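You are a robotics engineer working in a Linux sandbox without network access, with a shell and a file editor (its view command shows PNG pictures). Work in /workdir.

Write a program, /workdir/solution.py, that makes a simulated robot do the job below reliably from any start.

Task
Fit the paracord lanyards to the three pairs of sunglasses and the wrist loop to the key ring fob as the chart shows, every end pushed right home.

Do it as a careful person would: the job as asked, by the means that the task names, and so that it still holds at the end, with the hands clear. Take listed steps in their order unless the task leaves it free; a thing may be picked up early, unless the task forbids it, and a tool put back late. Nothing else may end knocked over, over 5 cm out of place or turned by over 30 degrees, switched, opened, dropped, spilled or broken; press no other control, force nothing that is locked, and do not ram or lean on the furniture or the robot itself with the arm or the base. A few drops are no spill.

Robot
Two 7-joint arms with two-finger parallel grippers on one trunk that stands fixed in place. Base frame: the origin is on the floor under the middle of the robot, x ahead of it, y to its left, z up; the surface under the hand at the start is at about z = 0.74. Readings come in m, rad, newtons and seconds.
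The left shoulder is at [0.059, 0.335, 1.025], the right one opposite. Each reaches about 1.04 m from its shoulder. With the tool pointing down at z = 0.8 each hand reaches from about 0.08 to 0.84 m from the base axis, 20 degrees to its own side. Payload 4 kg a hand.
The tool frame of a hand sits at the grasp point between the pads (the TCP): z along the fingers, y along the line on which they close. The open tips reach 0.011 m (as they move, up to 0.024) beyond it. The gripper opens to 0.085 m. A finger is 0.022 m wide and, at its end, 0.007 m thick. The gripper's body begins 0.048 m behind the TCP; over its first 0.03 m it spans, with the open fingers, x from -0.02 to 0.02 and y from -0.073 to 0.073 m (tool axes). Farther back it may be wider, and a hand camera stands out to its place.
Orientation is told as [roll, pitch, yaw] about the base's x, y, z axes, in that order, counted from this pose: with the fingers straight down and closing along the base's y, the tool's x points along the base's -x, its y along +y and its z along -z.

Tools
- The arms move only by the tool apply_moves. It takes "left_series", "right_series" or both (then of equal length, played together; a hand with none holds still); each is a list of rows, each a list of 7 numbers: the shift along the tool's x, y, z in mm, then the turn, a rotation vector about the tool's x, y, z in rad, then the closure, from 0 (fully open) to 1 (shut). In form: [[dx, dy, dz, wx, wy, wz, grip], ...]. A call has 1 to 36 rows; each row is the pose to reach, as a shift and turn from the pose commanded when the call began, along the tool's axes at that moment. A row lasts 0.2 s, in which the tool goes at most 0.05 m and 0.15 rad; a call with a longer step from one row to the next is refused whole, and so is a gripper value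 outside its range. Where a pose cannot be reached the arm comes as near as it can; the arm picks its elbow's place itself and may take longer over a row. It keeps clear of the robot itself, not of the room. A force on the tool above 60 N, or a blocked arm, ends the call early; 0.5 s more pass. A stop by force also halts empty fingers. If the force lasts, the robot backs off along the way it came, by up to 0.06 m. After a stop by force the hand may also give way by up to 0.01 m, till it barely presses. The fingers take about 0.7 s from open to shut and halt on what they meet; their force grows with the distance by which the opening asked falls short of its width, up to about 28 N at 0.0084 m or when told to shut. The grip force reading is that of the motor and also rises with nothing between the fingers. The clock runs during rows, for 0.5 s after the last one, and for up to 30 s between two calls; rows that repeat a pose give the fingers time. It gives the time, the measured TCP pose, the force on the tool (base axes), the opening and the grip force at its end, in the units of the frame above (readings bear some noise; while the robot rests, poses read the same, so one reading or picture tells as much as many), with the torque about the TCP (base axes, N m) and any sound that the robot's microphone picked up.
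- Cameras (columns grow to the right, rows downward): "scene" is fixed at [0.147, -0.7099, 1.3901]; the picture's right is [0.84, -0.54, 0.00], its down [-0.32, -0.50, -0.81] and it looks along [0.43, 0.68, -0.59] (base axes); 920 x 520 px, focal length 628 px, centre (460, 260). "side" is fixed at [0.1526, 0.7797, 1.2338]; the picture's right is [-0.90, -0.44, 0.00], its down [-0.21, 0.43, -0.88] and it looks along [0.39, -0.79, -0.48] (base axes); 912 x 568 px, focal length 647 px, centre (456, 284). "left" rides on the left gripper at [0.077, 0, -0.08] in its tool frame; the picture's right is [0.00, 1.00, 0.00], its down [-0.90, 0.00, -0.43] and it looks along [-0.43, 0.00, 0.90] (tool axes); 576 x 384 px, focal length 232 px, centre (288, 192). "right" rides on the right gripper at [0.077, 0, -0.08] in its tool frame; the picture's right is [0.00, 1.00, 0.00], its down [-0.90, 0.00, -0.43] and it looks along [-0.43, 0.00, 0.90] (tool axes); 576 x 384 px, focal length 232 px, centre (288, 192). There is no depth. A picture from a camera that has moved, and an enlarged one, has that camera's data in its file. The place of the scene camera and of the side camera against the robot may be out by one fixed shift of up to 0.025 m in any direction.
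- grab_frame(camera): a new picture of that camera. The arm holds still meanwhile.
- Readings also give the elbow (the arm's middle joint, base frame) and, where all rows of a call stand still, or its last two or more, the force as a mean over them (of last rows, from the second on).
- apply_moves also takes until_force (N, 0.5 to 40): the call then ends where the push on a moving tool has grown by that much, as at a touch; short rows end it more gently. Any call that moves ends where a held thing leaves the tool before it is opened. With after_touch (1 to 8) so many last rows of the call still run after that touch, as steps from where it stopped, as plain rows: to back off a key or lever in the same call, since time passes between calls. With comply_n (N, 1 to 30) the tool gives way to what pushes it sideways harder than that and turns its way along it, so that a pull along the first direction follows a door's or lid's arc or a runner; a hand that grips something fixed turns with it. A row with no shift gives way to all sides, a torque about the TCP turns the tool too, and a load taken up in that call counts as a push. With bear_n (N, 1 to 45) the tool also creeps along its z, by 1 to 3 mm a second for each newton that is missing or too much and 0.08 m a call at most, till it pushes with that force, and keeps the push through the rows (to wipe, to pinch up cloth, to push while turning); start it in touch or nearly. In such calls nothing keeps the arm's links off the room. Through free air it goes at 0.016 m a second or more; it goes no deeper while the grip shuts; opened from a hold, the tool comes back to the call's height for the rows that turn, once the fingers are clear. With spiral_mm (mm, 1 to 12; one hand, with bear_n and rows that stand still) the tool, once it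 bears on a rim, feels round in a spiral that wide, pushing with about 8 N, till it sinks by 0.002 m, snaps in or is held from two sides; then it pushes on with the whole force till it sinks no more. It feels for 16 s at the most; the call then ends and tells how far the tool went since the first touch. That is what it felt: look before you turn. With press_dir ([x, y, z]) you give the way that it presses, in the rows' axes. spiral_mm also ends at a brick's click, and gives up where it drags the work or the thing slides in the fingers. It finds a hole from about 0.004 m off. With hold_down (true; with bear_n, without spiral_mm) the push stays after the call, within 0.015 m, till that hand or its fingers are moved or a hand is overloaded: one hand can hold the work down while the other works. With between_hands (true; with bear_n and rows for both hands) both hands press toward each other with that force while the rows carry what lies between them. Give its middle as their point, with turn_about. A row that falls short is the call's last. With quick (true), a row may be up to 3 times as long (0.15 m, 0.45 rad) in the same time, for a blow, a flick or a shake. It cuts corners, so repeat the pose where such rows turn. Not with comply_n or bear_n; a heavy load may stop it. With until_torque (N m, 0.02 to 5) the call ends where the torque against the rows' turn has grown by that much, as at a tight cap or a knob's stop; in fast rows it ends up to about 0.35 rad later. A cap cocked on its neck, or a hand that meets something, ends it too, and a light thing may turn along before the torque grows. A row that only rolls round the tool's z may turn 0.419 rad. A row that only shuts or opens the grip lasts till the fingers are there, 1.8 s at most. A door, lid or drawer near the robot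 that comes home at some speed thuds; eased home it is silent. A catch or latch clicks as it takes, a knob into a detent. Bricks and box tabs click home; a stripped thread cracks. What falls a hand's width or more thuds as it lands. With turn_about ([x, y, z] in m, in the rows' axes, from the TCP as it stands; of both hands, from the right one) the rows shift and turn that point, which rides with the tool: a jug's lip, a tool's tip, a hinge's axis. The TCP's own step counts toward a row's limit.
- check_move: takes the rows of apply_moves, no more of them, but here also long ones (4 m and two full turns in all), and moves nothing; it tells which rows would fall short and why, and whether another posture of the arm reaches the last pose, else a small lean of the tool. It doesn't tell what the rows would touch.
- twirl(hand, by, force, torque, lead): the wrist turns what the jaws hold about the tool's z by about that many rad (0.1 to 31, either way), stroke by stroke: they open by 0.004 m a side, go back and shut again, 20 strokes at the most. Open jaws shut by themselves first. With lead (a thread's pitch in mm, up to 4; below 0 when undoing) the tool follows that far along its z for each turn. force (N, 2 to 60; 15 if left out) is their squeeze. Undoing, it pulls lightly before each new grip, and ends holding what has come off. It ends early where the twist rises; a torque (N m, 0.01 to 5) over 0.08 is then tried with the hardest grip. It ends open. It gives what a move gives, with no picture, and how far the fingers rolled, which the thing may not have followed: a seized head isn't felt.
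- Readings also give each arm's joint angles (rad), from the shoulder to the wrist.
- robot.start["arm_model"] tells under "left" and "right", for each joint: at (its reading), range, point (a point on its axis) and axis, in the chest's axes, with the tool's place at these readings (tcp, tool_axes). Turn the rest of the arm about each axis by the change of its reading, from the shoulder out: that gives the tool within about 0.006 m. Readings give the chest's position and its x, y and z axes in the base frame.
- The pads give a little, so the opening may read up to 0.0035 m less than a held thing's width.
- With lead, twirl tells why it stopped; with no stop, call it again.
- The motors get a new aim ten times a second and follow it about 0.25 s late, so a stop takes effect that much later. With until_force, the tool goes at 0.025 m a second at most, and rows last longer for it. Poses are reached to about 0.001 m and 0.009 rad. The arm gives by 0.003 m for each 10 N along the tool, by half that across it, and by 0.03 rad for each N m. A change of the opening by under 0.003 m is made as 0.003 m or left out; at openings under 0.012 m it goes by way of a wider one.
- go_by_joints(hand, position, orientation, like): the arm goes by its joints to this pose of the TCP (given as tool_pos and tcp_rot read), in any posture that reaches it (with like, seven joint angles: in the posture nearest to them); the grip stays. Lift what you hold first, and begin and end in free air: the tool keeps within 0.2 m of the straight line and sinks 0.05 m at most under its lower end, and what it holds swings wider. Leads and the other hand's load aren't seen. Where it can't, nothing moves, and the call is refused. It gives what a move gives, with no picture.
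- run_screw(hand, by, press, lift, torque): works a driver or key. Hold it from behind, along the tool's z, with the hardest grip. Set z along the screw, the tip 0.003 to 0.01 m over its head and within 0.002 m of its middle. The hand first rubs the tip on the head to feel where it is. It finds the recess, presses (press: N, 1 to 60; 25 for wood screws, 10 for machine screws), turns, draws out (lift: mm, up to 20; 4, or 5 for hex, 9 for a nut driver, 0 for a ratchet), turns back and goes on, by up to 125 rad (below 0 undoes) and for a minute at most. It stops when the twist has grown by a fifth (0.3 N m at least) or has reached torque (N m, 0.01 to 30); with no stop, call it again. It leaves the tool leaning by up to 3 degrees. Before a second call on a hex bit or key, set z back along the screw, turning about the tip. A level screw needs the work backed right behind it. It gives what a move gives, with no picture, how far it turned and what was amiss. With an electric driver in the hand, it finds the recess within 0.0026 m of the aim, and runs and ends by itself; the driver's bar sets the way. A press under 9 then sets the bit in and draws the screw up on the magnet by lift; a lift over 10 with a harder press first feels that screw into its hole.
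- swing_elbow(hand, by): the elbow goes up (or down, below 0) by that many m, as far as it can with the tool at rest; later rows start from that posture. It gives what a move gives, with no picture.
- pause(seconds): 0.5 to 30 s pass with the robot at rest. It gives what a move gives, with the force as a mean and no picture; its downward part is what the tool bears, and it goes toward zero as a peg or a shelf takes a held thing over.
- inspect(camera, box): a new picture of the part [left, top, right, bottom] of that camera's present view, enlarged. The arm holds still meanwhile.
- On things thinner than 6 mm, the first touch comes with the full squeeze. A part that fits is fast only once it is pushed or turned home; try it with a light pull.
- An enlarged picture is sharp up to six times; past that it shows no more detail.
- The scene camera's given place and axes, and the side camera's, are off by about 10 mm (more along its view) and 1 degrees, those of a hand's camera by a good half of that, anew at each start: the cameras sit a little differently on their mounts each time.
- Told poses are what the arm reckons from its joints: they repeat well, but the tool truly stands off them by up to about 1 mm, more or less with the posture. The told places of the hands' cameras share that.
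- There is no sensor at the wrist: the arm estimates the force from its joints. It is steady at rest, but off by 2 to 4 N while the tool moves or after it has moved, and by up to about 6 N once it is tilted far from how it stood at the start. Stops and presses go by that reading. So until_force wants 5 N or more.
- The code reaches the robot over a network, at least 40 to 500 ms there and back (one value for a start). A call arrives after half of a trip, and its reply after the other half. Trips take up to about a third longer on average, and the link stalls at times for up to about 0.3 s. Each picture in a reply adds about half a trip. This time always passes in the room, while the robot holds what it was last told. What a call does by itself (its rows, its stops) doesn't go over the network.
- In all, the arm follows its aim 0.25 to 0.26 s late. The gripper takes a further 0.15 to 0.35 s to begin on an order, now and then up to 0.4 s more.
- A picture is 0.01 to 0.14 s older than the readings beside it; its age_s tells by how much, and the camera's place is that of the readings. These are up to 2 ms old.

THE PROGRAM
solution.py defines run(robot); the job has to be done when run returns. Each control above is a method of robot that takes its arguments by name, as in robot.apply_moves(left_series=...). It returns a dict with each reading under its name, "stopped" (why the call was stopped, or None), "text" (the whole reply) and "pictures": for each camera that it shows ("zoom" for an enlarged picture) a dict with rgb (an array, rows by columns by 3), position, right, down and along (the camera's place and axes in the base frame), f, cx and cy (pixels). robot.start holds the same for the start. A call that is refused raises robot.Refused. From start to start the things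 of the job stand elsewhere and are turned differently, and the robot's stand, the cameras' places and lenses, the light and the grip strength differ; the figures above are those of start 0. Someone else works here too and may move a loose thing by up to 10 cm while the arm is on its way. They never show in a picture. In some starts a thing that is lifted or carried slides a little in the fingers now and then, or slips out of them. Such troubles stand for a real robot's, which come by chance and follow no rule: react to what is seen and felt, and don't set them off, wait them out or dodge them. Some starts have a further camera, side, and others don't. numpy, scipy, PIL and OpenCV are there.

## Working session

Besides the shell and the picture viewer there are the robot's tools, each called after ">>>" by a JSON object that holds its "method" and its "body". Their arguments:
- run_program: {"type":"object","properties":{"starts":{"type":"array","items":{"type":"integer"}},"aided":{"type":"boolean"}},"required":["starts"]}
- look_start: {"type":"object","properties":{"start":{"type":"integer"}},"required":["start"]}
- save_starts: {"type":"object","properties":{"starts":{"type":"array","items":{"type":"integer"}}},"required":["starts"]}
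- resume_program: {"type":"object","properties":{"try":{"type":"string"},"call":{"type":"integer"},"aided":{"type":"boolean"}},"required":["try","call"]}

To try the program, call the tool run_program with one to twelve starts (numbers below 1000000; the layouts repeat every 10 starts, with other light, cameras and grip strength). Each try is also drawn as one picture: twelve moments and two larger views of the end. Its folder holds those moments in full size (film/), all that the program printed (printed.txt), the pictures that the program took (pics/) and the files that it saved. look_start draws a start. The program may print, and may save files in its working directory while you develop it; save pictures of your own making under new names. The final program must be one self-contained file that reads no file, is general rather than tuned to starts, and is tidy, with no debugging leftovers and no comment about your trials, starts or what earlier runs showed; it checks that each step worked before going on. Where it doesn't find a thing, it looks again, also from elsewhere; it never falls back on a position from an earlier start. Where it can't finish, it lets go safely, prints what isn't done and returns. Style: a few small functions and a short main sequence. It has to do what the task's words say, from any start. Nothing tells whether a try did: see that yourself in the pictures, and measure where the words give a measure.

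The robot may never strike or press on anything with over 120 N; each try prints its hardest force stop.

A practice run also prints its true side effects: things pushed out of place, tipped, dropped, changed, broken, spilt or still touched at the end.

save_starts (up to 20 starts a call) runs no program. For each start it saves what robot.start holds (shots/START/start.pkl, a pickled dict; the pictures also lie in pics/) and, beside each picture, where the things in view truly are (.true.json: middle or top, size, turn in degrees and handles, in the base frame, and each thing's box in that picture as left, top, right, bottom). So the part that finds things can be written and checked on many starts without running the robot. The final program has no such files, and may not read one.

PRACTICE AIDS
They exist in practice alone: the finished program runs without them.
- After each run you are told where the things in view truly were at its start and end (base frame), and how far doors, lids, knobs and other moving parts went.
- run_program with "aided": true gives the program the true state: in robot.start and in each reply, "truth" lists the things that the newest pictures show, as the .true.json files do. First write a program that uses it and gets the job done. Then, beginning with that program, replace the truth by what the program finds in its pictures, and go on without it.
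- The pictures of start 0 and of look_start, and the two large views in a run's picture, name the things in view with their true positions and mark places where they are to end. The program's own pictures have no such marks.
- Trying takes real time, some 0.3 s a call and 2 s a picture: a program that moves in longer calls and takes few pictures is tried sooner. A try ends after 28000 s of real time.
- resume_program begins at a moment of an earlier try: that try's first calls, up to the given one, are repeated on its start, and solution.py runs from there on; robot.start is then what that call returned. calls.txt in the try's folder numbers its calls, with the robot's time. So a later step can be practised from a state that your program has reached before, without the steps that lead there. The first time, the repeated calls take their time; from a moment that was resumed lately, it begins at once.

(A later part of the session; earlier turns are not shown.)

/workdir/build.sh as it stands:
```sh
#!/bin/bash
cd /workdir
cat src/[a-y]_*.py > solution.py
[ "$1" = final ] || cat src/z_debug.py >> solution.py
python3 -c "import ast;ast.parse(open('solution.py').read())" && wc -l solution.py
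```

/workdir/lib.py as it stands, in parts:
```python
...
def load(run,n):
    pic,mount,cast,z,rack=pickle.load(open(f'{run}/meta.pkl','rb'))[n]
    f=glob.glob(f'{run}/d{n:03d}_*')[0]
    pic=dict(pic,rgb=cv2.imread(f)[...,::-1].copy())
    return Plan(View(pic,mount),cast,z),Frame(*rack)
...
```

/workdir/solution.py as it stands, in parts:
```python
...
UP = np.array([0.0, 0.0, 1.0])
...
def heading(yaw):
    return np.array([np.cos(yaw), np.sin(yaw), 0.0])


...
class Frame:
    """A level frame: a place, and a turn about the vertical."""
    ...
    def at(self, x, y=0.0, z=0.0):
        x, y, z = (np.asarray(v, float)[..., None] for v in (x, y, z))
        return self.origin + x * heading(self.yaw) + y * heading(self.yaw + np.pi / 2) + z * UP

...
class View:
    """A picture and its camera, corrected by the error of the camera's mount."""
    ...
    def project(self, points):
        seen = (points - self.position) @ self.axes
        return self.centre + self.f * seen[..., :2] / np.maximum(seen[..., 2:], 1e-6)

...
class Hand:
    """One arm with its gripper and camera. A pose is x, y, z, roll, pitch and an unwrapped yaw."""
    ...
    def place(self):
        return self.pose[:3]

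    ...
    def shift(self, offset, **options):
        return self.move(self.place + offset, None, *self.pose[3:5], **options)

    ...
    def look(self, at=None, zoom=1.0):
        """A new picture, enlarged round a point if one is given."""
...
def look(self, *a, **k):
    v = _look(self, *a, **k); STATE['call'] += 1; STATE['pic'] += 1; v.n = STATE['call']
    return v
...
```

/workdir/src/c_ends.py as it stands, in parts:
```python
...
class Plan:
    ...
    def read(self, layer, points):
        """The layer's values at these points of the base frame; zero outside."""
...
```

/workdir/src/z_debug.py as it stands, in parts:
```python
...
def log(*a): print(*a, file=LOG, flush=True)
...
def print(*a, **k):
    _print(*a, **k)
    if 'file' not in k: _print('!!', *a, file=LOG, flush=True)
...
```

View /workdir/v/m.png

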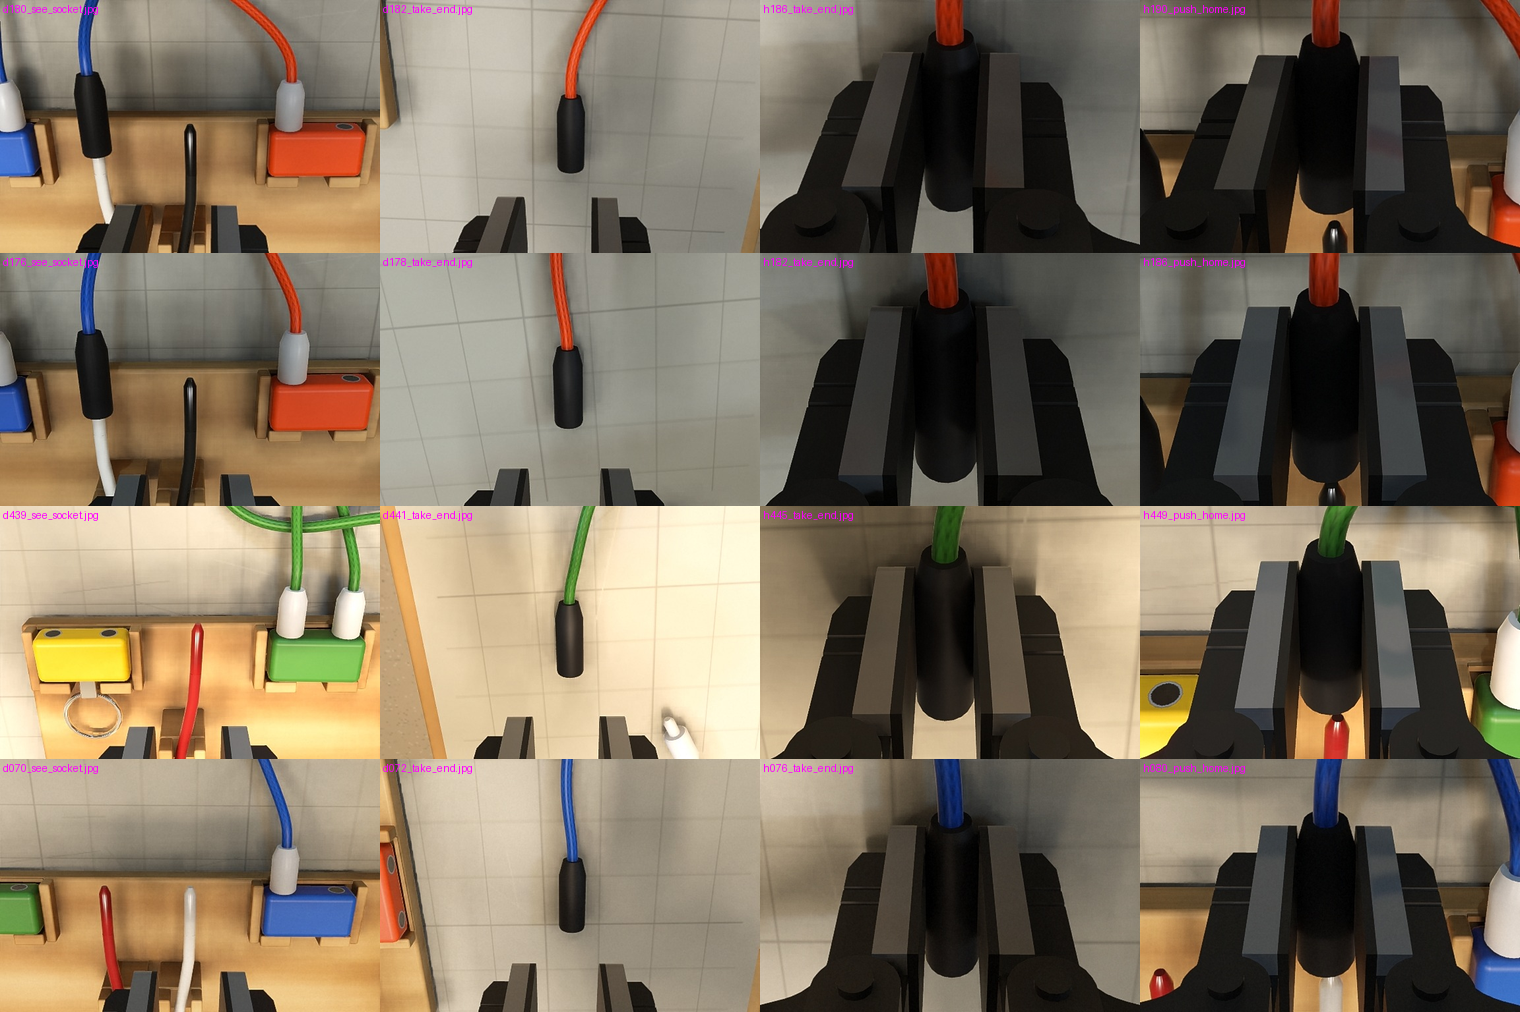

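```bash
cd /workdir; cat > t_sl.py <<'E'
import sys,glob,re,numpy as np
num=lambda s:np.array([float(x) for x in re.findall(r'-?\d+\.?\d*',s)])
rows=[]
for run in sorted(sum((glob.glob(f'runs/{p}*') for p in sys.argv[1:]),[])):
    L=open(run+'/log.txt').read().split('\n')
    for i,l in enumerate(L):
        m=re.search(r'> push_home \(F\[(.*?)\].*sleeve',l)
        if not m: continue
        st=num(m[1]); mv=[x for x in L[i+1:i+4] if x.startswith('   c')][:2]
        if len(mv)<2: continue
        p=[num(re.search(r' [lr] \[(.*?)\]',x)[1]) for x in mv]; row=re.search(r'row (\d+)',mv[1])
        step=[x for x in L[:i] if '> fit_' in x][-1]
        rows.append((round(st[1]/18.5),'snap' in mv[1],run[5:],'2nd' if 'second' in step else '1st',st,p[0]-st,p[1]-st,row and row[1]))
np.set_printoptions(precision=1,suppress=True,floatmode='fixed',sign=' ')
for r in sorted(rows,key=lambda r:(r[0],r[1])): print('ok  ' if r[1] else 'MISS',*r[2:])
E
python3 t_sl.py 026 030
```

```text
MISS 030_start107 2nd [ -38.5 -201.2   59.5] [ 0.7 -0.6  0.4] [20.9 -0.1 -0.1] 22
MISS 030_start111 2nd [ -38.0 -198.2   60.1] [-0.4  0.2  0.4] [26.4  0.4 -0.6] 29
ok   026_start18 2nd [ -37.7 -198.0   59.9] [-0.4 -0.8  0.1] [23.6 -2.4 -1.0] 26
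ok   026_start24 2nd [ -37.6 -198.6   60.1] [ 0.8  0.1 -0.1] [29.2 -5.9 -1.1] 30
ok   026_start35 1st [ -37.8 -198.0   59.2] [-0.4 -0.5 -0.2] [30.0 -6.1 -1.7] 29
ok   026_start6 2nd [ -38.3 -197.8   59.8] [ 0.1 -1.0 -0.1] [28.2 -6.4 -1.7] 29
ok   030_start110 2nd [ -37.5 -199.5   59.4] [ 0.6  0.3  0.6] [25.1 -5.2 -2.3] 27
ok   030_start111 2nd [ -27.5 -210.6   59.3] [-0.1 -0.4 -0.1] [20.7  0.2 -0.9] 25
ok   030_start117 2nd [ -37.6 -197.8   59.5] [ 0.2 -0.5  0.2] [28.2 -6.6 -1.4] 29
ok   030_start126 2nd [ -37.9 -197.8   59.5] [ 0.4 -0.8  0.6] [28.9 -5.3 -1.1] 29
ok   030_start129 2nd [ -38.6 -198.2   59.5] [ 0.5  0.1  0.3] [27.4 -6.9 -1.8] 28
ok   030_start132 2nd [ -37.5 -198.2   58.6] [ 0.8  1.0  0.4] [25.7 -5.1 -1.5] 28
ok   030_start133 2nd [ -37.4 -198.3   59.9] [ 0.7  0.2  0.1] [27.6 -6.6 -2.0] 29
ok   026_start18 2nd [-34.1 -91.3  59.6] [ 0.2  0.0 -0.2] [26.6  4.5 -0.6] 30
ok   026_start24 2nd [-34.0 -92.2  59.4] [ 0.1 -0.3 -0.3] [28.1  4.8 -1.1] 32
ok   026_start35 2nd [-34.5 -92.1  60.0] [-0.5  0.7 -0.2] [28.2  5.0 -0.3] 31
ok   026_start6 2nd [-33.8 -92.5  59.5] [-0.4 -0.2  0.0] [27.8  4.8 -0.5] 32
ok   030_start107 2nd [-34.1 -91.8  59.4] [ 0.5  0.0 -0.5] [27.6  5.1 -0.5] 29
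ok   030_start110 2nd [-34.6 -92.2  60.1] [ 0.0 -0.2  0.2] [27.3  3.9 -1.1] 30
ok   030_start111 2nd [-34.4 -92.5  60.3] [ 1.7 -0.1 -0.2] [27.0  4.2 -1.0] 28
ok   030_start117 2nd [-34.3 -91.7  59.7] [-0.2 -0.5  0.5] [27.6  5.3 -0.7] 30
ok   030_start126 2nd [-34.1 -91.9  58.9] [ 0.2  0.3  0.4] [27.1  5.4 -0.4] 31
ok   030_start129 2nd [-34.8 -92.1  59.4] [ 0.4 -0.4  0.1] [26.2  4.2 -0.7] 29
ok   030_start132 2nd [-34.1 -92.1  59.5] [ 0.5  0.0  0.4] [26.9  5.3 -0.8] 30
ok   030_start133 2nd [-34.0 -92.4  59.3] [ 0.8  0.4  0.2] [27.2  4.2 -1.7] 31
MISS 030_start129 2nd [-27.3 -65.0  59.1] [-0.2 -0.2 -0.8] [15.7 -1.0 -0.7] 21
MISS 030_start129 2nd [-23.9 -68.2  59.1] [ 0.6  0.1 -0.4] [16.8  0.9 -0.9] 22
MISS 030_start129 2nd [-22.5 -68.9  59.4] [ 0.5 -0.8 -0.2] [14.8  1.1 -0.8] 20
MISS 030_start129 2nd [-22.4 -68.8  59.5] [ 0.3 -0.6 -0.7] [14.9  1.1 -0.8] 20
MISS 030_start129 2nd [-22.4 -68.5  59.9] [ 1.1  0.1 -0.3] [15.7  0.9 -0.6] 22
MISS 030_start129 2nd [-34.1 -56.4  60.1] [ 0.5  0.1  0.3] [12.9 -3.0 -1.5] 21
ok   026_start18 2nd [-33.8 -56.1  60.0] [ 0.6  0.2  0.2] [27.8 -5.4 -0.6] 30
ok   026_start24 2nd [-33.5 -55.7  60.0] [ 0.8  0.1  0.1] [27.4 -4.4 -1.1] 32
ok   026_start35 2nd [-33.5 -56.5  59.7] [-0.4 -0.2 -0.2] [28.1 -4.8 -1.0] 31
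ok   026_start6 2nd [-33.6 -55.9  60.1] [ 0.2  0.2 -0.4] [28.0 -5.4 -1.0] 31
ok   030_start107 2nd [-33.2 -56.1  59.4] [ 1.1  0.1  0.3] [27.4 -4.9 -1.1] 31
ok   030_start110 2nd [-33.9 -56.1  58.6] [ 1.4 -0.6  0.2] [26.2 -4.5 -1.9] 32
ok   030_start111 1st [-33.8 -55.6  59.8] [ 1.1  0.4 -0.2] [27.6 -4.2 -0.8] 32
ok   030_start117 2nd [-33.5 -55.8  59.9] [ 0.7 -0.3  0.1] [26.9 -5.0 -1.6] 30
ok   030_start126 2nd [-35.1 -56.7  59.8] [ 0.4 -0.3  0.1] [27.4 -4.2 -0.7] 30
ok   030_start132 2nd [-34.0 -55.9  59.5] [ 1.0  0.3  0.0] [27.5 -4.0 -0.7] 31
ok   030_start133 2nd [-33.3 -56.3  59.6] [ 0.7 -0.4  0.4] [26.2 -5.6 -0.9] 30
ok   026_start18 2nd [-38.6  50.2  59.4] [ 0.1 -0.1 -0.1] [29.1  6.0 -1.6] 29
ok   026_start24 2nd [-38.4  50.3  59.8] [-0.4 -0.1 -0.5] [28.5  6.6 -1.9] 30
ok   026_start35 2nd [-38.8  49.8  59.2] [ 0.2 -0.3  0.3] [27.3  4.7 -1.5] 28
ok   026_start6 2nd [-39.4  50.2  59.9] [-0.8 -0.1  0.3] [28.3  4.8 -2.1] 30
ok   030_start107 2nd [-39.4  49.2  60.3] [-0.3  0.2  0.6] [24.9  4.0 -1.6] 26
ok   030_start110 2nd [-38.9  49.9  59.8] [ 0.0  0.0  0.2] [27.2  6.3 -2.0] 29
ok   030_start111 2nd [-39.2  49.5  59.3] [ 0.2 -0.2  0.1] [22.6  3.9 -1.8] 25
ok   030_start117 2nd [-39.6  49.4  59.5] [ 1.0  0.8  0.4] [25.7  4.5 -2.0] 26
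ok   030_start126 2nd [-39.9  49.6  60.1] [-0.1 -0.3  0.1] [28.3  5.4 -1.7] 29
ok   030_start132 2nd [-39.2  49.5  59.9] [ 1.1  0.0  0.0] [26.6  6.4 -1.7] 28
ok   030_start133 2nd [-38.9  49.9  59.5] [ 0.7  0.1 -0.2] [28.6  5.7 -2.0] 31
MISS 030_start117 2nd [-34.6  92.2  60.0] [-0.1  0.0  0.0] [15.6 -3.8 -3.7] 23
MISS 030_start132 2nd [-34.9  92.1  60.0] [-0.4  0.0  0.3] [23.5 -1.0  0.1] 28
ok   026_start18 2nd [-34.5  92.2  59.8] [ 0.8  0.0 -0.4] [28.3 -5.4 -0.8] 30
ok   026_start24 1st [-34.8  91.7  59.5] [ 0.6  0.1 -0.4] [28.0 -3.9 -1.4] 29
ok   026_start35 2nd [-34.5  91.6  59.5] [ 0.0 -0.4  0.9] [28.3 -5.2 -0.4] 31
ok   026_start6 2nd [-34.6  92.6  59.9] [ 0.9  0.4 -0.3] [28.0 -5.9 -1.1] 29
ok   030_start107 2nd [-34.6  92.2  59.8] [-0.1  0.8  0.0] [28.1 -4.2 -1.0] 31
ok   030_start110 2nd [-34.9  91.8  59.1] [-0.2 -0.5 -0.1] [26.3 -4.2 -1.6] 30
ok   030_start111 2nd [-34.9  91.4  59.5] [-0.3  0.5  0.4] [25.1 -3.5 -0.8] 30
ok   030_start126 2nd [-35.7  92.1  59.5] [ 0.7 -0.4  0.6] [28.2 -4.5 -0.6] 29
ok   030_start129 2nd [-34.9  91.8  59.4] [ 1.4  0.3  0.1] [26.9 -3.8 -0.9] 30
ok   030_start133 1st [-35.1  91.6  59.5] [-0.4  0.7  0.2] [24.8 -3.3 -0.9] 29
MISS 026_start18 2nd [-39.1 198.3  59.5] [ 0.3  0.0 -0.3] [26.6 -0.2 -0.4] 29
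ok   026_start18 2nd [-29.3 211.0  59.5] [ 0.4  0.2 -0.2] [21.2 -0.9 -0.9] 25
ok   026_start24 1st [-38.8 198.5  59.5] [ 0.2 -0.7  0.1] [28.6  6.2 -1.8] 30
ok   026_start35 2nd [-39.1 198.0  59.3] [-0.6 -0.7 -0.2] [28.6  5.9 -1.5] 28
ok   026_start6 2nd [-38.9 198.5  59.2] [ 0.2  0.1 -0.4] [29.8  6.3 -1.7] 31
ok   030_start107 2nd [-39.7 197.8  59.4] [ 0.8  0.2  0.0] [27.3  6.1 -2.6] 27
ok   030_start110 2nd [-38.8 198.2  59.4] [ 1.0 -0.4 -0.4] [27.0  6.8 -1.4] 29
ok   030_start111 2nd [-39.2 198.2  59.7] [ 0.4  0.1  0.1] [26.1  6.1 -1.8] 28
ok   030_start126 2nd [-39.5 198.0  60.0] [ 1.4  0.3  0.4] [29.1  6.3 -1.5] 29
ok   030_start129 2nd [-39.2 197.9  59.6] [ 0.2  0.6 -0.2] [25.8  6.4 -1.8] 27
ok   030_start133 2nd [-37.7 200.3  59.6] [ 1.0  0.5 -0.1] [25.8  3.7 -1.0] 28
```

```bash
cd /workdir; cat > mkx.py <<'E'
"""mkx.py run call side : writes xh.py with a Hand rebuilt from the run's meta"""
import sys,pickle,numpy as np
run,call,side=sys.argv[1],int(sys.argv[2]),sys.argv[3]
M=pickle.load(open(f'/workdir/runs/{run}/meta.pkl','rb')); n=max(k for k in M if k<=call); pic,mount,cast,z,rack=M[n]
open('/workdir/xh.py','w').write(f'''

def rebuilt(robot, opening, side={side!r}):
    h = Hand.__new__(Hand); h.robot, h.side, h.out = robot, side, 1 if side == 'left' else -1
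    h.shoulder = np.array(robot.start["chest position"]) + [0.059, 0.335 * h.out, 0]
    h.reply = robot.start
    h.pose = np.array([*h.read("tool_pos"), *h.read("tcp_rot")]); h.opening, h.snapped = opening, False
    h.mount = np.array({mount.tolist()}); h.cast = np.float32({cast.tolist()})
    h.rack = Frame(np.array({rack[0].tolist()}), {float(rack[1])}); h.fitted, h.failed = [], []
    h.first_picture, h.first_pose = robot.grab_frame(camera=side)['pictures'][side], h.pose.copy()
    return h
def fixed_zoom(robot, cam, point, half=0.04):
    pic = robot.grab_frame(camera=cam)['pictures'][cam]; v = View(pic, np.zeros(6)); c = v.project(point)
    return [int(x) for x in (c[0] - 75, c[1] - 45, c[0] + 75, c[1] + 45)]
''')
E
python3 mkx.py 030_start129 80 left; sed -n '78,82p' runs/030_start129/calls.txt; cat > x.py <<'E'

def run(robot):
    h = rebuilt(robot, 0); start = h.place.copy(); tip = h.rack.at(-0.008, -0.056, 0.04)
    cams = [c for c in ('scene', 'side') if c == 'scene' or 0]
    box = fixed_zoom(robot, 'scene', tip); ims = []
    for k in range(0, 26):
        h.shift(0.0012 * heading(h.rack.yaw), rest=1)
        log(k, 'cmd %.1f' % ((h.place - start)[0] * 1000), (h.read('tool_pos') - start) * 1000, 'F', h.read('force'), 'rot', np.degrees(h.read('tcp_rot')), 'w%.1f g%.0f' % (h.read('width') * 1000, h.read('grasp_force')), h.snapped)
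        if k % 3 == 1:
            a = h.look(h.place - 0.02 * UP + [0.025, 0, 0], 4).rgb; b = robot.inspect(camera='scene', box=box)['pictures']['zoom']['rgb']
            ims.append(np.vstack([a, cv2.resize(b, (576, 346))]))
        if h.snapped: break
    while len(ims) % 5: ims.append(ims[0] * 0)
    cv2.imwrite('m.jpg', cv2.resize(np.vstack([np.hstack(ims[k:k + 5]) for k in range(0, len(ims), 5)])[..., ::-1], None, fx=0.55, fy=0.55, interpolation=cv2.INTER_AREA))
E
./build.sh; cat xh.py x.py >> solution.py
```

```text
78 145.5 s apply_moves
79 147.6 s apply_moves
80 147.9 s inspect
81 153.2 s apply_moves
82 154.7 s apply_moves
1122 solution.py
```

>>> {"method": "resume_program", "body": {"try": "030_start129", "call": 80}}

```text
start 129: the program ran to its end; ended at 192 s after 46 calls; force stops 0; side effects: blue cord r b is still touched; picture: runs/031_start129/film.png
truly, at the start (base frame, m): orange lanyard cord middle [0.603, 0.33, 0.743]; orange cord sleeve middle [0.753, 0.319, 0.746], turned -93.0 degrees; orange cord plug middle [0.454, 0.336, 0.746], turned -93.0 degrees; orange lanyard cord middle [0.624, 0.291, 0.743]; orange cord plug middle [0.475, 0.305, 0.746], turned -96.0 degrees; orange cord sleeve middle [0.773, 0.274, 0.746], turned -96.0 degrees; blue lanyard cord middle [0.667, 0.238, 0.744]; blue cord sleeve middle [0.807, 0.213, 0.746], turned -95.0 degrees; blue cord plug middle [0.531, 0.246, 0.746], turned -89.0 degrees; blue lanyard cord middle [0.61, 0.224, 0.743]; blue cord plug middle [0.462, 0.214, 0.746], turned -87.0 degrees; blue cord sleeve middle [0.759, 0.232, 0.746], turned -85.0 degrees; green lanyard cord middle [0.61, -0.382, 0.747]; green cord sleeve middle [0.697, -0.375, 0.746], turned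 -82.0 degrees; green cord plug middle [0.505, -0.363, 0.746], turned -94.0 degrees; green lanyard cord middle [0.543, -0.359, 0.743]
truly, at the end (base frame, m): orange lanyard cord middle [0.603, 0.33, 0.743]; orange cord sleeve middle [0.753, 0.319, 0.746], turned -93.0 degrees; orange cord plug middle [0.454, 0.336, 0.746], turned -93.0 degrees; orange lanyard cord middle [0.624, 0.291, 0.743]; orange cord plug middle [0.475, 0.305, 0.746], turned -96.0 degrees; orange cord sleeve middle [0.773, 0.274, 0.746], turned -96.0 degrees; blue lanyard cord middle [0.667, 0.233, 0.743]; blue cord sleeve middle [0.806, 0.213, 0.746], turned -95.0 degrees; blue cord plug middle [0.531, 0.246, 0.746], turned -89.0 degrees; blue lanyard cord middle [0.456, -0.065, 0.752]; blue cord plug middle [0.521, -0.05, 0.76], turned 90.0 degrees; blue cord sleeve middle [0.521, -0.097, 0.779], turned -22.0 degrees; green lanyard cord middle [0.61, -0.382, 0.747]; green cord sleeve middle [0.697, -0.375, 0.746], turned -82.0 degrees; green cord plug middle [0.505, -0.363, 0.746], turned -94.0 degrees; green lanyard cord middle [0.543, -0.359, 0.743]
```

```bash
cd /workdir; cat runs/031_start129/log.txt | head -80; cat x.py; ls runs/031_start129
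```

```text
0 cmd 1.2 [ 1.3  0.1 -0.4] F [-1.8 -1.2 -0.3] rot [-0.1 -0.1 -0.4] w12.0 g44 False
1 cmd 2.4 [ 2.8 -0.1 -0.4] F [-1.4 -0.5 -0.7] rot [-0.1 -0.1 -0.5] w12.0 g44 False
2 cmd 3.6 [ 4.   0.1 -0.6] F [-1.6 -1.3 -0.9] rot [-0.1 -0.1 -0.5] w12.0 g44 False
3 cmd 4.8 [ 4.9 -0.3 -0.3] F [-0.6 -1.4 -1.1] rot [-0.1 -0.1 -0.5] w12.0 g44 False
4 cmd 6.0 [ 6.5 -0.4 -0.3] F [ 0.6 -1.8 -1.9] rot [-0.1 -0.1 -0.5] w12.0 g44 False
5 cmd 7.2 [ 8.  -0.2 -0.6] F [ 0.1 -1.9 -1.6] rot [-0.1 -0.1 -0.4] w12.0 g44 False
6 cmd 8.4 [ 8.1 -0.2 -0.2] F [ 0.2 -1.9 -1.5] rot [-0.1 -0.1 -0.5] w12.0 g44 False
7 cmd 9.6 [ 9.1 -0.3 -0.4] F [ 1.2 -0.4 -0.8] rot [-0.1 -0.1 -0.5] w12.0 g44 False
8 cmd 10.8 [10.8 -0.2 -0.4] F [ 1.3 -0.7 -1.1] rot [-0.1 -0.1 -0.5] w12.0 g44 False
9 cmd 12.0 [11.6 -0.3 -0.3] F [ 0.  -1.3 -0.9] rot [-0.1 -0.1 -0.5] w12.0 g44 False
10 cmd 13.2 [12.  -0.4 -0.2] F [-1.1 -1.2 -0.3] rot [-0.1  0.  -0.5] w12.0 g44 False
11 cmd 14.4 [12.2 -0.7 -0.6] F [-2.9 -1.3 -0.1] rot [-0.1  0.2 -0.6] w12.0 g43 False
   c17 t170 move l [-21.4 -57.   59.9] err [3.3 0.7 0.8] yaw-0.01 w12.0 F [-3.8 -1.6  0. ] 
12 cmd 15.6 [12.3 -0.8 -0.8] F [-3.8 -1.6  0. ] rot [-0.1  0.3 -0.7] w12.0 g44 False
   c18 t171 move l [-20.3 -58.   59.5] err [3.4 1.7 1.2] yaw-0.01 w12.0 F [-4.2 -3.1 -0.5] 
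13 cmd 16.8 [13.4 -1.8 -1.2] F [-4.2 -3.1 -0.5] rot [-0.2  0.3 -0.8] w12.0 g44 False
   c20 t174 move l [-18.8 -59.6  60.5] err [3.2 3.3 0.2] yaw-0.01 w12.0 F [-4.3 -4.5 -1. ] 
14 cmd 18.0 [14.8 -3.4 -0.2] F [-4.3 -4.5 -1. ] rot [-0.2  0.2 -0.7] w12.0 g44 False
   c21 t175 move l [-16.6 -59.3  60.3] err [2.1 3.  0.4] yaw-0.01 w12.0 F [-2.4 -3.9 -1.7] 
15 cmd 19.2 [17.1 -3.1 -0.4] F [-2.4 -3.9 -1.7] rot [-0.2  0.1 -0.6] w12.0 g44 False
   c22 t176 move l [-16.1 -59.2  60.4] err [2.8 2.9 0.3] yaw-0.01 w12.0 F [-4.2 -4.  -1.5] 
16 cmd 20.4 [17.6 -3.  -0.3] F [-4.2 -4.  -1.5] rot [-0.1  0.2 -0.7] w12.0 g44 False
   c24 t179 move l [-15.7 -59.5  60.7] err [3.7 3.2 0. ] yaw-0.01 w12.0 F [-4.6 -3.9 -1.4] 
17 cmd 21.6 [17.9 -3.3  0. ] F [-4.6 -3.9 -1.4] rot [-0.1  0.2 -0.7] w12.0 g44 False
   c25 t180 move l [-15.2 -59.7  60.3] err [4.4 3.4 0.4] yaw-0.01 w12.0 F [-6.1 -3.7 -1.6] 
18 cmd 22.8 [18.4 -3.5 -0.4] F [-6.1 -3.7 -1.6] rot [-0.1  0.3 -0.7] w12.0 g44 False
   c26 t181 move l [-15.3 -59.6  59.8] err [5.7 3.3 0.9] yaw-0.01 w12.0 F [-6.6 -3.5 -1.6] 
19 cmd 24.0 [18.3 -3.4 -0.9] F [-6.6 -3.5 -1.6] rot [-0.1  0.4 -0.7] w12.0 g44 False
   c28 t184 move l [-14.8 -59.7  59.7] err [6.4 3.4 1. ] yaw-0.01 w12.0 F [-8.3 -3.  -1.5] 
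20 cmd 25.2 [18.8 -3.5 -1. ] F [-8.3 -3.  -1.5] rot [ 0.   0.5 -0.7] w12.0 g44 False
   c29 t185 move l [-14.6 -59.6  59.8] err [7.4 3.3 0.9] yaw-0.01 w12.0 F [-9.  -3.6 -1.6] 
21 cmd 26.4 [19.  -3.4 -0.9] F [-9.  -3.6 -1.6] rot [-0.1  0.6 -0.7] w12.0 g44 False
   c30 t186 move l [-14.2 -59.8  59.7] err [8.2 3.5 1. ] yaw-0.01 w12.0 F [-11.   -2.5  -1. ] 
22 cmd 27.6 [19.4 -3.6 -1. ] F [-11.   -2.5  -1. ] rot [ 0.   0.7 -0.7] w12.0 g44 False
   c32 t188 move l [-13.8 -60.   59.6] err [9.  3.7 1.1] yaw-0.01 w12.0 F [-12.2  -2.2  -0.5] 
23 cmd 28.8 [19.8 -3.8 -1.1] F [-12.2  -2.2  -0.5] rot [ 0.1  0.8 -0.7] w12.0 g44 False
   c33 t190 move l [-13.5 -60.   59.6] err [9.9 3.7 1.1] yaw-0.01 w12.0 F [-13.   -2.6  -0.3] 
24 cmd 30.0 [20.1 -3.8 -1.1] F [-13.   -2.6  -0.3] rot [ 0.   0.9 -0.8] w12.0 g44 False
   c34 t191 move l [ -8.9 -59.6  59.4] err [6.5 3.3 1.3] yaw-0.01 w12.0 F [-9.3 -3.2 -1.7]  heard: snap
25 cmd 31.2 [24.7 -3.4 -1.3] F [-9.3 -3.2 -1.7] rot [ 0.   0.5 -0.7] w12.0 g44 True

def run(robot):
    h = rebuilt(robot, 0); start = h.place.copy(); tip = h.rack.at(-0.008, -0.056, 0.04)
    cams = [c for c in ('scene', 'side') if c == 'scene' or 0]
    box = fixed_zoom(robot, 'scene', tip); ims = []
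    for k in range(0, 26):
        h.shift(0.0012 * heading(h.rack.yaw), rest=1)
        log(k, 'cmd %.1f' % ((h.place - start)[0] * 1000), (h.read('tool_pos') - start) * 1000, 'F', h.read('force'), 'rot', np.degrees(h.read('tcp_rot')), 'w%.1f g%.0f' % (h.read('width') * 1000, h.read('grasp_force')), h.snapped)
        if k % 3 == 1:
            a = h.look(h.place - 0.02 * UP + [0.025, 0, 0], 4).rgb; b = robot.inspect(camera='scene', box=box)['pictures']['zoom']['rgb']
            ims.append(np.vstack([a, cv2.resize(b, (576, 346))]))
        if h.snapped: break
    while len(ims) % 5: ims.append(ims[0] * 0)
    cv2.imwrite('m.jpg', cv2.resize(np.vstack([np.hstack(ims[k:k + 5]) for k in range(0, len(ims), 5)])[..., ::-1], None, fx=0.55, fy=0.55, interpolation=cv2.INTER_AREA))
calls.txt
film
film.png
log.txt
m.jpg
pics
printed.txt
solution.py
```

```bash
cd /workdir; wc -l src/*; cat src/a_core.py src/e_hand.py
```

```text
  155 src/a_core.py
   47 src/b_cal.py
  144 src/c_ends.py
   44 src/d_targets.py
  128 src/e_hand.py
   68 src/f_setup.py
  443 src/g_work.py
   93 src/z_debug.py
 1122 total
"""Fit the lanyards to three pairs of sunglasses and the wrist loop to the key ring fob."""
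from contextlib import suppress
from dataclasses import dataclass

import cv2
import numpy as np
from scipy.ndimage import median_filter
from scipy.optimize import least_squares
from scipy.spatial.transform import Rotation

UP = np.array([0.0, 0.0, 1.0])
TABLE_Z = 0.74
# The rack's frame: origin on the table under the middle of the blue block's face,
# x the way the ends are pushed on, y to the left.
NEST_Y = {"orange": 0.148, "blue": 0.0, "green": -0.148, "yellow": -0.254}
BLOCK = (0.022, 0.042, 0.016)
BOARD_Z, HOLE_Z, TIP_Z = 0.012, 0.020, 0.040
HOLE_Y, TIP_Y, TIP_X = 0.0125, 0.056, -0.009
BOARD_X, BOARD_Y = (-0.004, 0.17), {1: 0.22, -1: -0.286}
CAMERA = np.array([0.077, 0.0, -0.08])
FINGER = 0.0237
OPEN = 0.018
CLEAR_Z = 0.11
CORD = {"orange": 0.272, "blue": 0.272, "green": 0.272, "yellow": 0.25}
LEANS = (0.0, -0.1, -0.2, -0.3, -0.4, -0.5)
HOLD = {"plug": 0.0045, "sleeve": 0.013}
GAP = 0.006
POSTURE = [-0.2, 0.7, -0.7, 1.6, 0.5, 1.1, 2.4]
REAR = {"plug": -0.0212, "sleeve": -0.0155}
# Hue and its spread in degrees, and the least saturation.
CORD_HUES = {"orange": (13, 9, 0.48), "yellow": (48, 11, 0.52), "green": (109, 30, 0.33), "blue": (224, 20, 0.38)}
BLOCK_HUES = {"orange": (13, 16, 0.48), "yellow": (54, 16, 0.44), "green": (110, 36, 0.22), "blue": (224, 24, 0.26)}
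WOOD_HUE = (33, 19, 0.27)


class Trouble(Exception):
    """A step did not work."""


def wrap(angle):
    return (angle + np.pi) % (2 * np.pi) - np.pi


def heading(yaw):
    return np.array([np.cos(yaw), np.sin(yaw), 0.0])


@dataclass
class Frame:
    """A level frame: a place, and a turn about the vertical."""
    origin: np.ndarray
    yaw: float

    def at(self, x, y=0.0, z=0.0):
        x, y, z = (np.asarray(v, float)[..., None] for v in (x, y, z))
        return self.origin + x * heading(self.yaw) + y * heading(self.yaw + np.pi / 2) + z * UP

    def local(self, points):
        return (points - self.origin) @ np.column_stack([heading(self.yaw), heading(self.yaw + np.pi / 2), UP])

    def shifted(self, x, y=0.0, z=0.0, turn=0.0):
        return Frame(self.at(x, y, z), self.yaw + turn)


# ---------------------------------------------------------------- pictures

class View:
    """A picture and its camera, corrected by the error of the camera's mount."""

    def __init__(self, picture, mount):
        told = np.column_stack([picture["right"], picture["down"], picture["along"]])
        self.picture = picture
        self.rgb = picture["rgb"]
        self.position = picture["position"] + told @ mount[:3]
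        self.axes = told @ Rotation.from_rotvec(mount[3:]).as_matrix()
        self.f = picture["f"]
        self.centre = np.array([picture["cx"], picture["cy"]]) - 0.5

    def project(self, points):
        seen = (points - self.position) @ self.axes
        return self.centre + self.f * seen[..., :2] / np.maximum(seen[..., 2:], 1e-6)

    def rays(self, pixels):
        slopes = (np.asarray(pixels, float) - self.centre) / self.f
        rays = np.concatenate([slopes, np.ones_like(slopes[..., :1])], -1) @ self.axes.T
        return rays / np.linalg.norm(rays, axis=-1, keepdims=True)

    def on_level(self, pixels, z):
        rays = self.rays(pixels)
        return self.position + rays * (z - self.position[2]) / rays[..., 2:]

    def sample(self, points):
        """The colours at a grid of points, and which of them the picture shows above the fingers."""
        pixels = self.project(points).astype(np.float32)
        height, width = self.rgb.shape[:2]
        lowest = min(height - 1, self.centre[1] + 0.13 * self.f)
        shown = ((pixels >= 0) & (pixels <= [width - 1, lowest])).all(-1)
        colours = cv2.remap(self.rgb.astype(np.float32), pixels, None, cv2.INTER_LINEAR,
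                            borderMode=cv2.BORDER_REPLICATE)
        return colours, shown


def grid(frame, x_span, y_span, pitch):
    """Points in the frame's plane; rows run along its x and columns along its y."""
    xs = np.arange(x_span[0], x_span[1] + pitch / 2, pitch)
    ys = np.arange(y_span[0], y_span[1] + pitch / 2, pitch)
    return frame.at(xs[:, None], ys[None, :])


def colour_cast(rgb):
    """The camera's colour for grey, taken from the mat: the brightest pale thing that is not overexposed."""
    pixels = rgb[:220:2, ::2].reshape(-1, 3).astype(np.float32) + 1
    pale = pixels[(pixels.min(1) > 0.62 * pixels.max(1)) & (pixels.max(1) < 253)]
    if not len(pale):
        return np.ones(3, np.float32)
    mat = pale[pale[:, 1] >= 0.8 * np.percentile(pale[:, 1], 95)]
    return np.median(mat / mat.mean(1, keepdims=True), 0)


def ramp(values, low, high):
    return np.clip((values - low) / (high - low), 0, 1)


def hsv(image):
    return cv2.cvtColor(image / np.float32(255), cv2.COLOR_RGB2HSV)


def tint(image, middle, spread, least):
    """How much each pixel of a white-balanced image has this hue and saturation, from 0 to 1."""
    hue, saturation, value = cv2.split(hsv(image))
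    off = np.abs((hue - middle + 180) % 360 - 180)
    return ramp(off, 1.2 * spread, 0.7 * spread) * ramp(saturation, least - 0.1, least + 0.1) * ramp(value, 0.08, 0.18)


def peak(scores):
    return np.unravel_index(np.argmax(scores), scores.shape)


def spot_rack(view, cast):
    """The rack's frame, from the row of coloured blocks on its wooden board, or None."""
    pitch, best, rack = 0.002, 0.45, None
    for yaw in np.radians(np.arange(-12, 12.1, 1.0)):
        points = grid(Frame(UP * (TABLE_Z + BOARD_Z + BLOCK[2]), yaw), (0.25, 0.85), (-0.45, 0.45), pitch)
        image = view.sample(points)[0] / cast
        blocks = []
        for colour in ("orange", "blue", "green"):
            shade = tint(image, *BLOCK_HUES[colour])
            block = cv2.blur(shade, (21, 11)) - cv2.blur(shade, (41, 21))
            blocks.append(np.roll(block, -round(NEST_Y[colour] / pitch), 1) / 0.75)
        board = np.roll(cv2.blur(tint(image, *WOOD_HUE), (201, 25)), -25, 0)
        score = (np.mean(blocks, 0) + np.min(blocks, 0)) / 2 * ramp(board, 0.1, 0.3)
        if score.max() > best:
            best = score.max()
            rack = Frame(points[peak(score)], yaw).shifted(-BLOCK[0] / 2, 0, -BOARD_Z - BLOCK[2])
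    return rack


# ---------------------------------------------------------------- the hands

def tool_axes(roll, pitch, yaw):
    return Rotation.from_euler("xyz", [roll, pitch, yaw]).as_matrix() @ np.diag([-1.0, 1.0, -1.0])


class Hand:
    """One arm with its gripper and camera. A pose is x, y, z, roll, pitch and an unwrapped yaw."""

    def __init__(self, robot, side):
        self.robot, self.side = robot, side
        self.out = 1 if side == "left" else -1
        self.shoulder = np.array(robot.start["chest position"]) + [0.059, 0.335 * self.out, 0]
        self.reply = robot.start
        self.pose = np.array([*self.read("tool_pos"), *self.read("tcp_rot")])
        self.opening, self.snapped = OPEN, False
        self.mount = np.zeros(6)
        self.rack = None
        self.first_picture, self.first_pose = robot.start["pictures"][side], self.pose.copy()
        self.cast = np.ones(3, np.float32)
        self.fitted, self.failed = [], []

    def read(self, name):
        return np.array(self.reply[f"{self.side}_{name}"])

    @property
    def place(self):
        return self.pose[:3]

    def wrist_yaw(self, yaw):
        """The same heading, within the range that this wrist turns through."""
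        return self.out * ((self.out * yaw + 0.5) % (2 * np.pi) - 0.5)

    def reaches(self, place, yaw, pitch=0.0):
        to_wrist = place - 0.31 * tool_axes(0, pitch, yaw)[:, 2] - self.shoulder
        return np.linalg.norm(to_wrist) < 0.695 and np.linalg.norm(to_wrist[:2]) > 0.245

    def failed_near(self, frame, distance):
        """Whether a grip has already failed this near a frame."""
        return any(np.linalg.norm(frame.origin - place) < distance for place in self.failed)

    def play(self, poses, **options):
        axes = tool_axes(*self.pose[3:])
        rows = [[*(1000 * axes.T @ (pose[:3] - self.place)),
                 *Rotation.from_matrix(axes.T @ tool_axes(*pose[3:])).as_rotvec(),
                 1 - self.opening / 0.085] for pose in poses]
        try:
            self.reply = self.robot.apply_moves(**{f"{self.side}_series": np.array(rows).tolist()}, **options)
        except self.robot.Refused as refusal:
            raise Trouble(f"a move was refused: {refusal}") from None
        self.pose = np.array(poses[-1])
        self.snapped |= "snap" in self.reply["text"]
        arrived = not (self.reply["stopped"] or np.abs(self.lag()[3:]).max() > 0.08 or "out of reach" in self.reply["text"])
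        if not arrived:
            self.pose -= self.lag()
        if "left the tool" in (self.reply["stopped"] or ""):
            raise Trouble("the thing slipped out of the fingers")
        return arrived

    def lag(self):
        """The commanded pose less the measured one."""
        return np.array([*(self.place - self.read("tool_pos")), *wrap(self.pose[3:] - self.read("tcp_rot"))])

    def move(self, place, yaw=None, roll=0.0, pitch=0.0, step=0.035, rest=0, **options):
        """Go in a straight line; tells whether the hand got there."""
        goal = np.array([*place, roll, pitch, self.pose[5] if yaw is None else yaw])
        turn = np.linalg.norm(goal[3:] - self.pose[3:])
        count = int(max(1, np.ceil(np.linalg.norm(goal[:3] - self.place) / step), np.ceil(turn / 0.13)))
        poses = [*np.linspace(self.pose, goal, count + 1)[1:], *[goal] * rest]
        batch = 20 if turn > 2.5 else 36
        return all(self.play(poses[k:k + batch], **options) for k in range(0, len(poses), batch))

    def shift(self, offset, **options):
        return self.move(self.place + offset, None, *self.pose[3:5], **options)

    def grip(self, opening):
        self.opening = opening
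        self.play([self.pose])

    def travel(self, place, yaw, roll=0.0, pitch=0.0):
        """Go above the things on the table, and round the chart that stands behind the rack."""
        start, goal = self.rack.local(self.place), self.rack.local(place)
        if start[2] < CLEAR_Z:
            self.shift((CLEAR_Z - start[2]) * UP)
        (near, _), (far, far_yaw) = sorted([(start, self.pose[5]), (goal, yaw)], key=lambda pair: pair[0][0])
        if far[0] > 0.1:
            self.move(self.rack.at(min(near[0], 0.05), far[1], max(near[2], CLEAR_Z)), far_yaw)
        arrived = self.move(place, yaw, roll, pitch, rest=1)
        # A stop leaves the commanded pose unknown; in free air it is the measured one, but for a little noise.
        lag = self.lag()
        self.pose -= lag * np.where(np.abs(lag) > [0.0015] * 3 + [0.015] * 3, 1.0, 0.3)
        return arrived

    def hover(self, spot, height, back, roll=0.0, leans=LEANS):
        """Bring the camera this high over a spot and this far behind it, leaning as far as the reach needs."""
        for pitch in leans:
            place = spot.origin + tool_axes(roll, pitch, spot.yaw) @ ([back, 0, -height] - CAMERA)
            if self.reaches(place, spot.yaw, pitch):
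                break
        return self.travel(place, spot.yaw, roll, pitch)

    def look(self, at=None, zoom=1.0):
        """A new picture, enlarged round a point if one is given."""
        if at is None:
            return View(self.robot.grab_frame(camera=self.side)["pictures"][self.side], self.mount)
        as_at_first = self.first_pose[:3] + tool_axes(*self.first_pose[3:]) @ tool_axes(*self.pose[3:]).T @ (at - self.place)
        whole = View(self.first_picture, self.mount)
        full = np.array(whole.rgb.shape[1::-1])
        size = (full / zoom).round()
        corner = np.clip(whole.project(as_at_first) - size / 2, 0, full - size).round()
        box = [int(v) for v in (*corner, *(corner + size))]
        return View(self.robot.inspect(camera=self.side, box=box)["pictures"]["zoom"], self.mount)

    def study(self, spot, height=0.17, back=0.05, zoom=2.5, leans=LEANS):
        """The plan of what lies round a spot, at the spot's level."""
        self.hover(spot, height, back, leans=leans)
        return Plan(self.look(spot.origin, zoom), self.cast, spot.origin[2])

    def park(self):
        """Go to one side, high up, and take the posture from which the whole work is in reach."""
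        place = np.array([0.45, 0.36 * self.out, 1.05])
        if self.rack:
            self.travel(place, 0.0)
        with suppress(self.robot.Refused):
            self.reply = self.robot.go_by_joints(hand=self.side, position=place.tolist(), orientation=[0, 0, 0], like=POSTURE)
            self.pose = np.array([*self.read("tool_pos"), *self.read("tcp_rot")])
```

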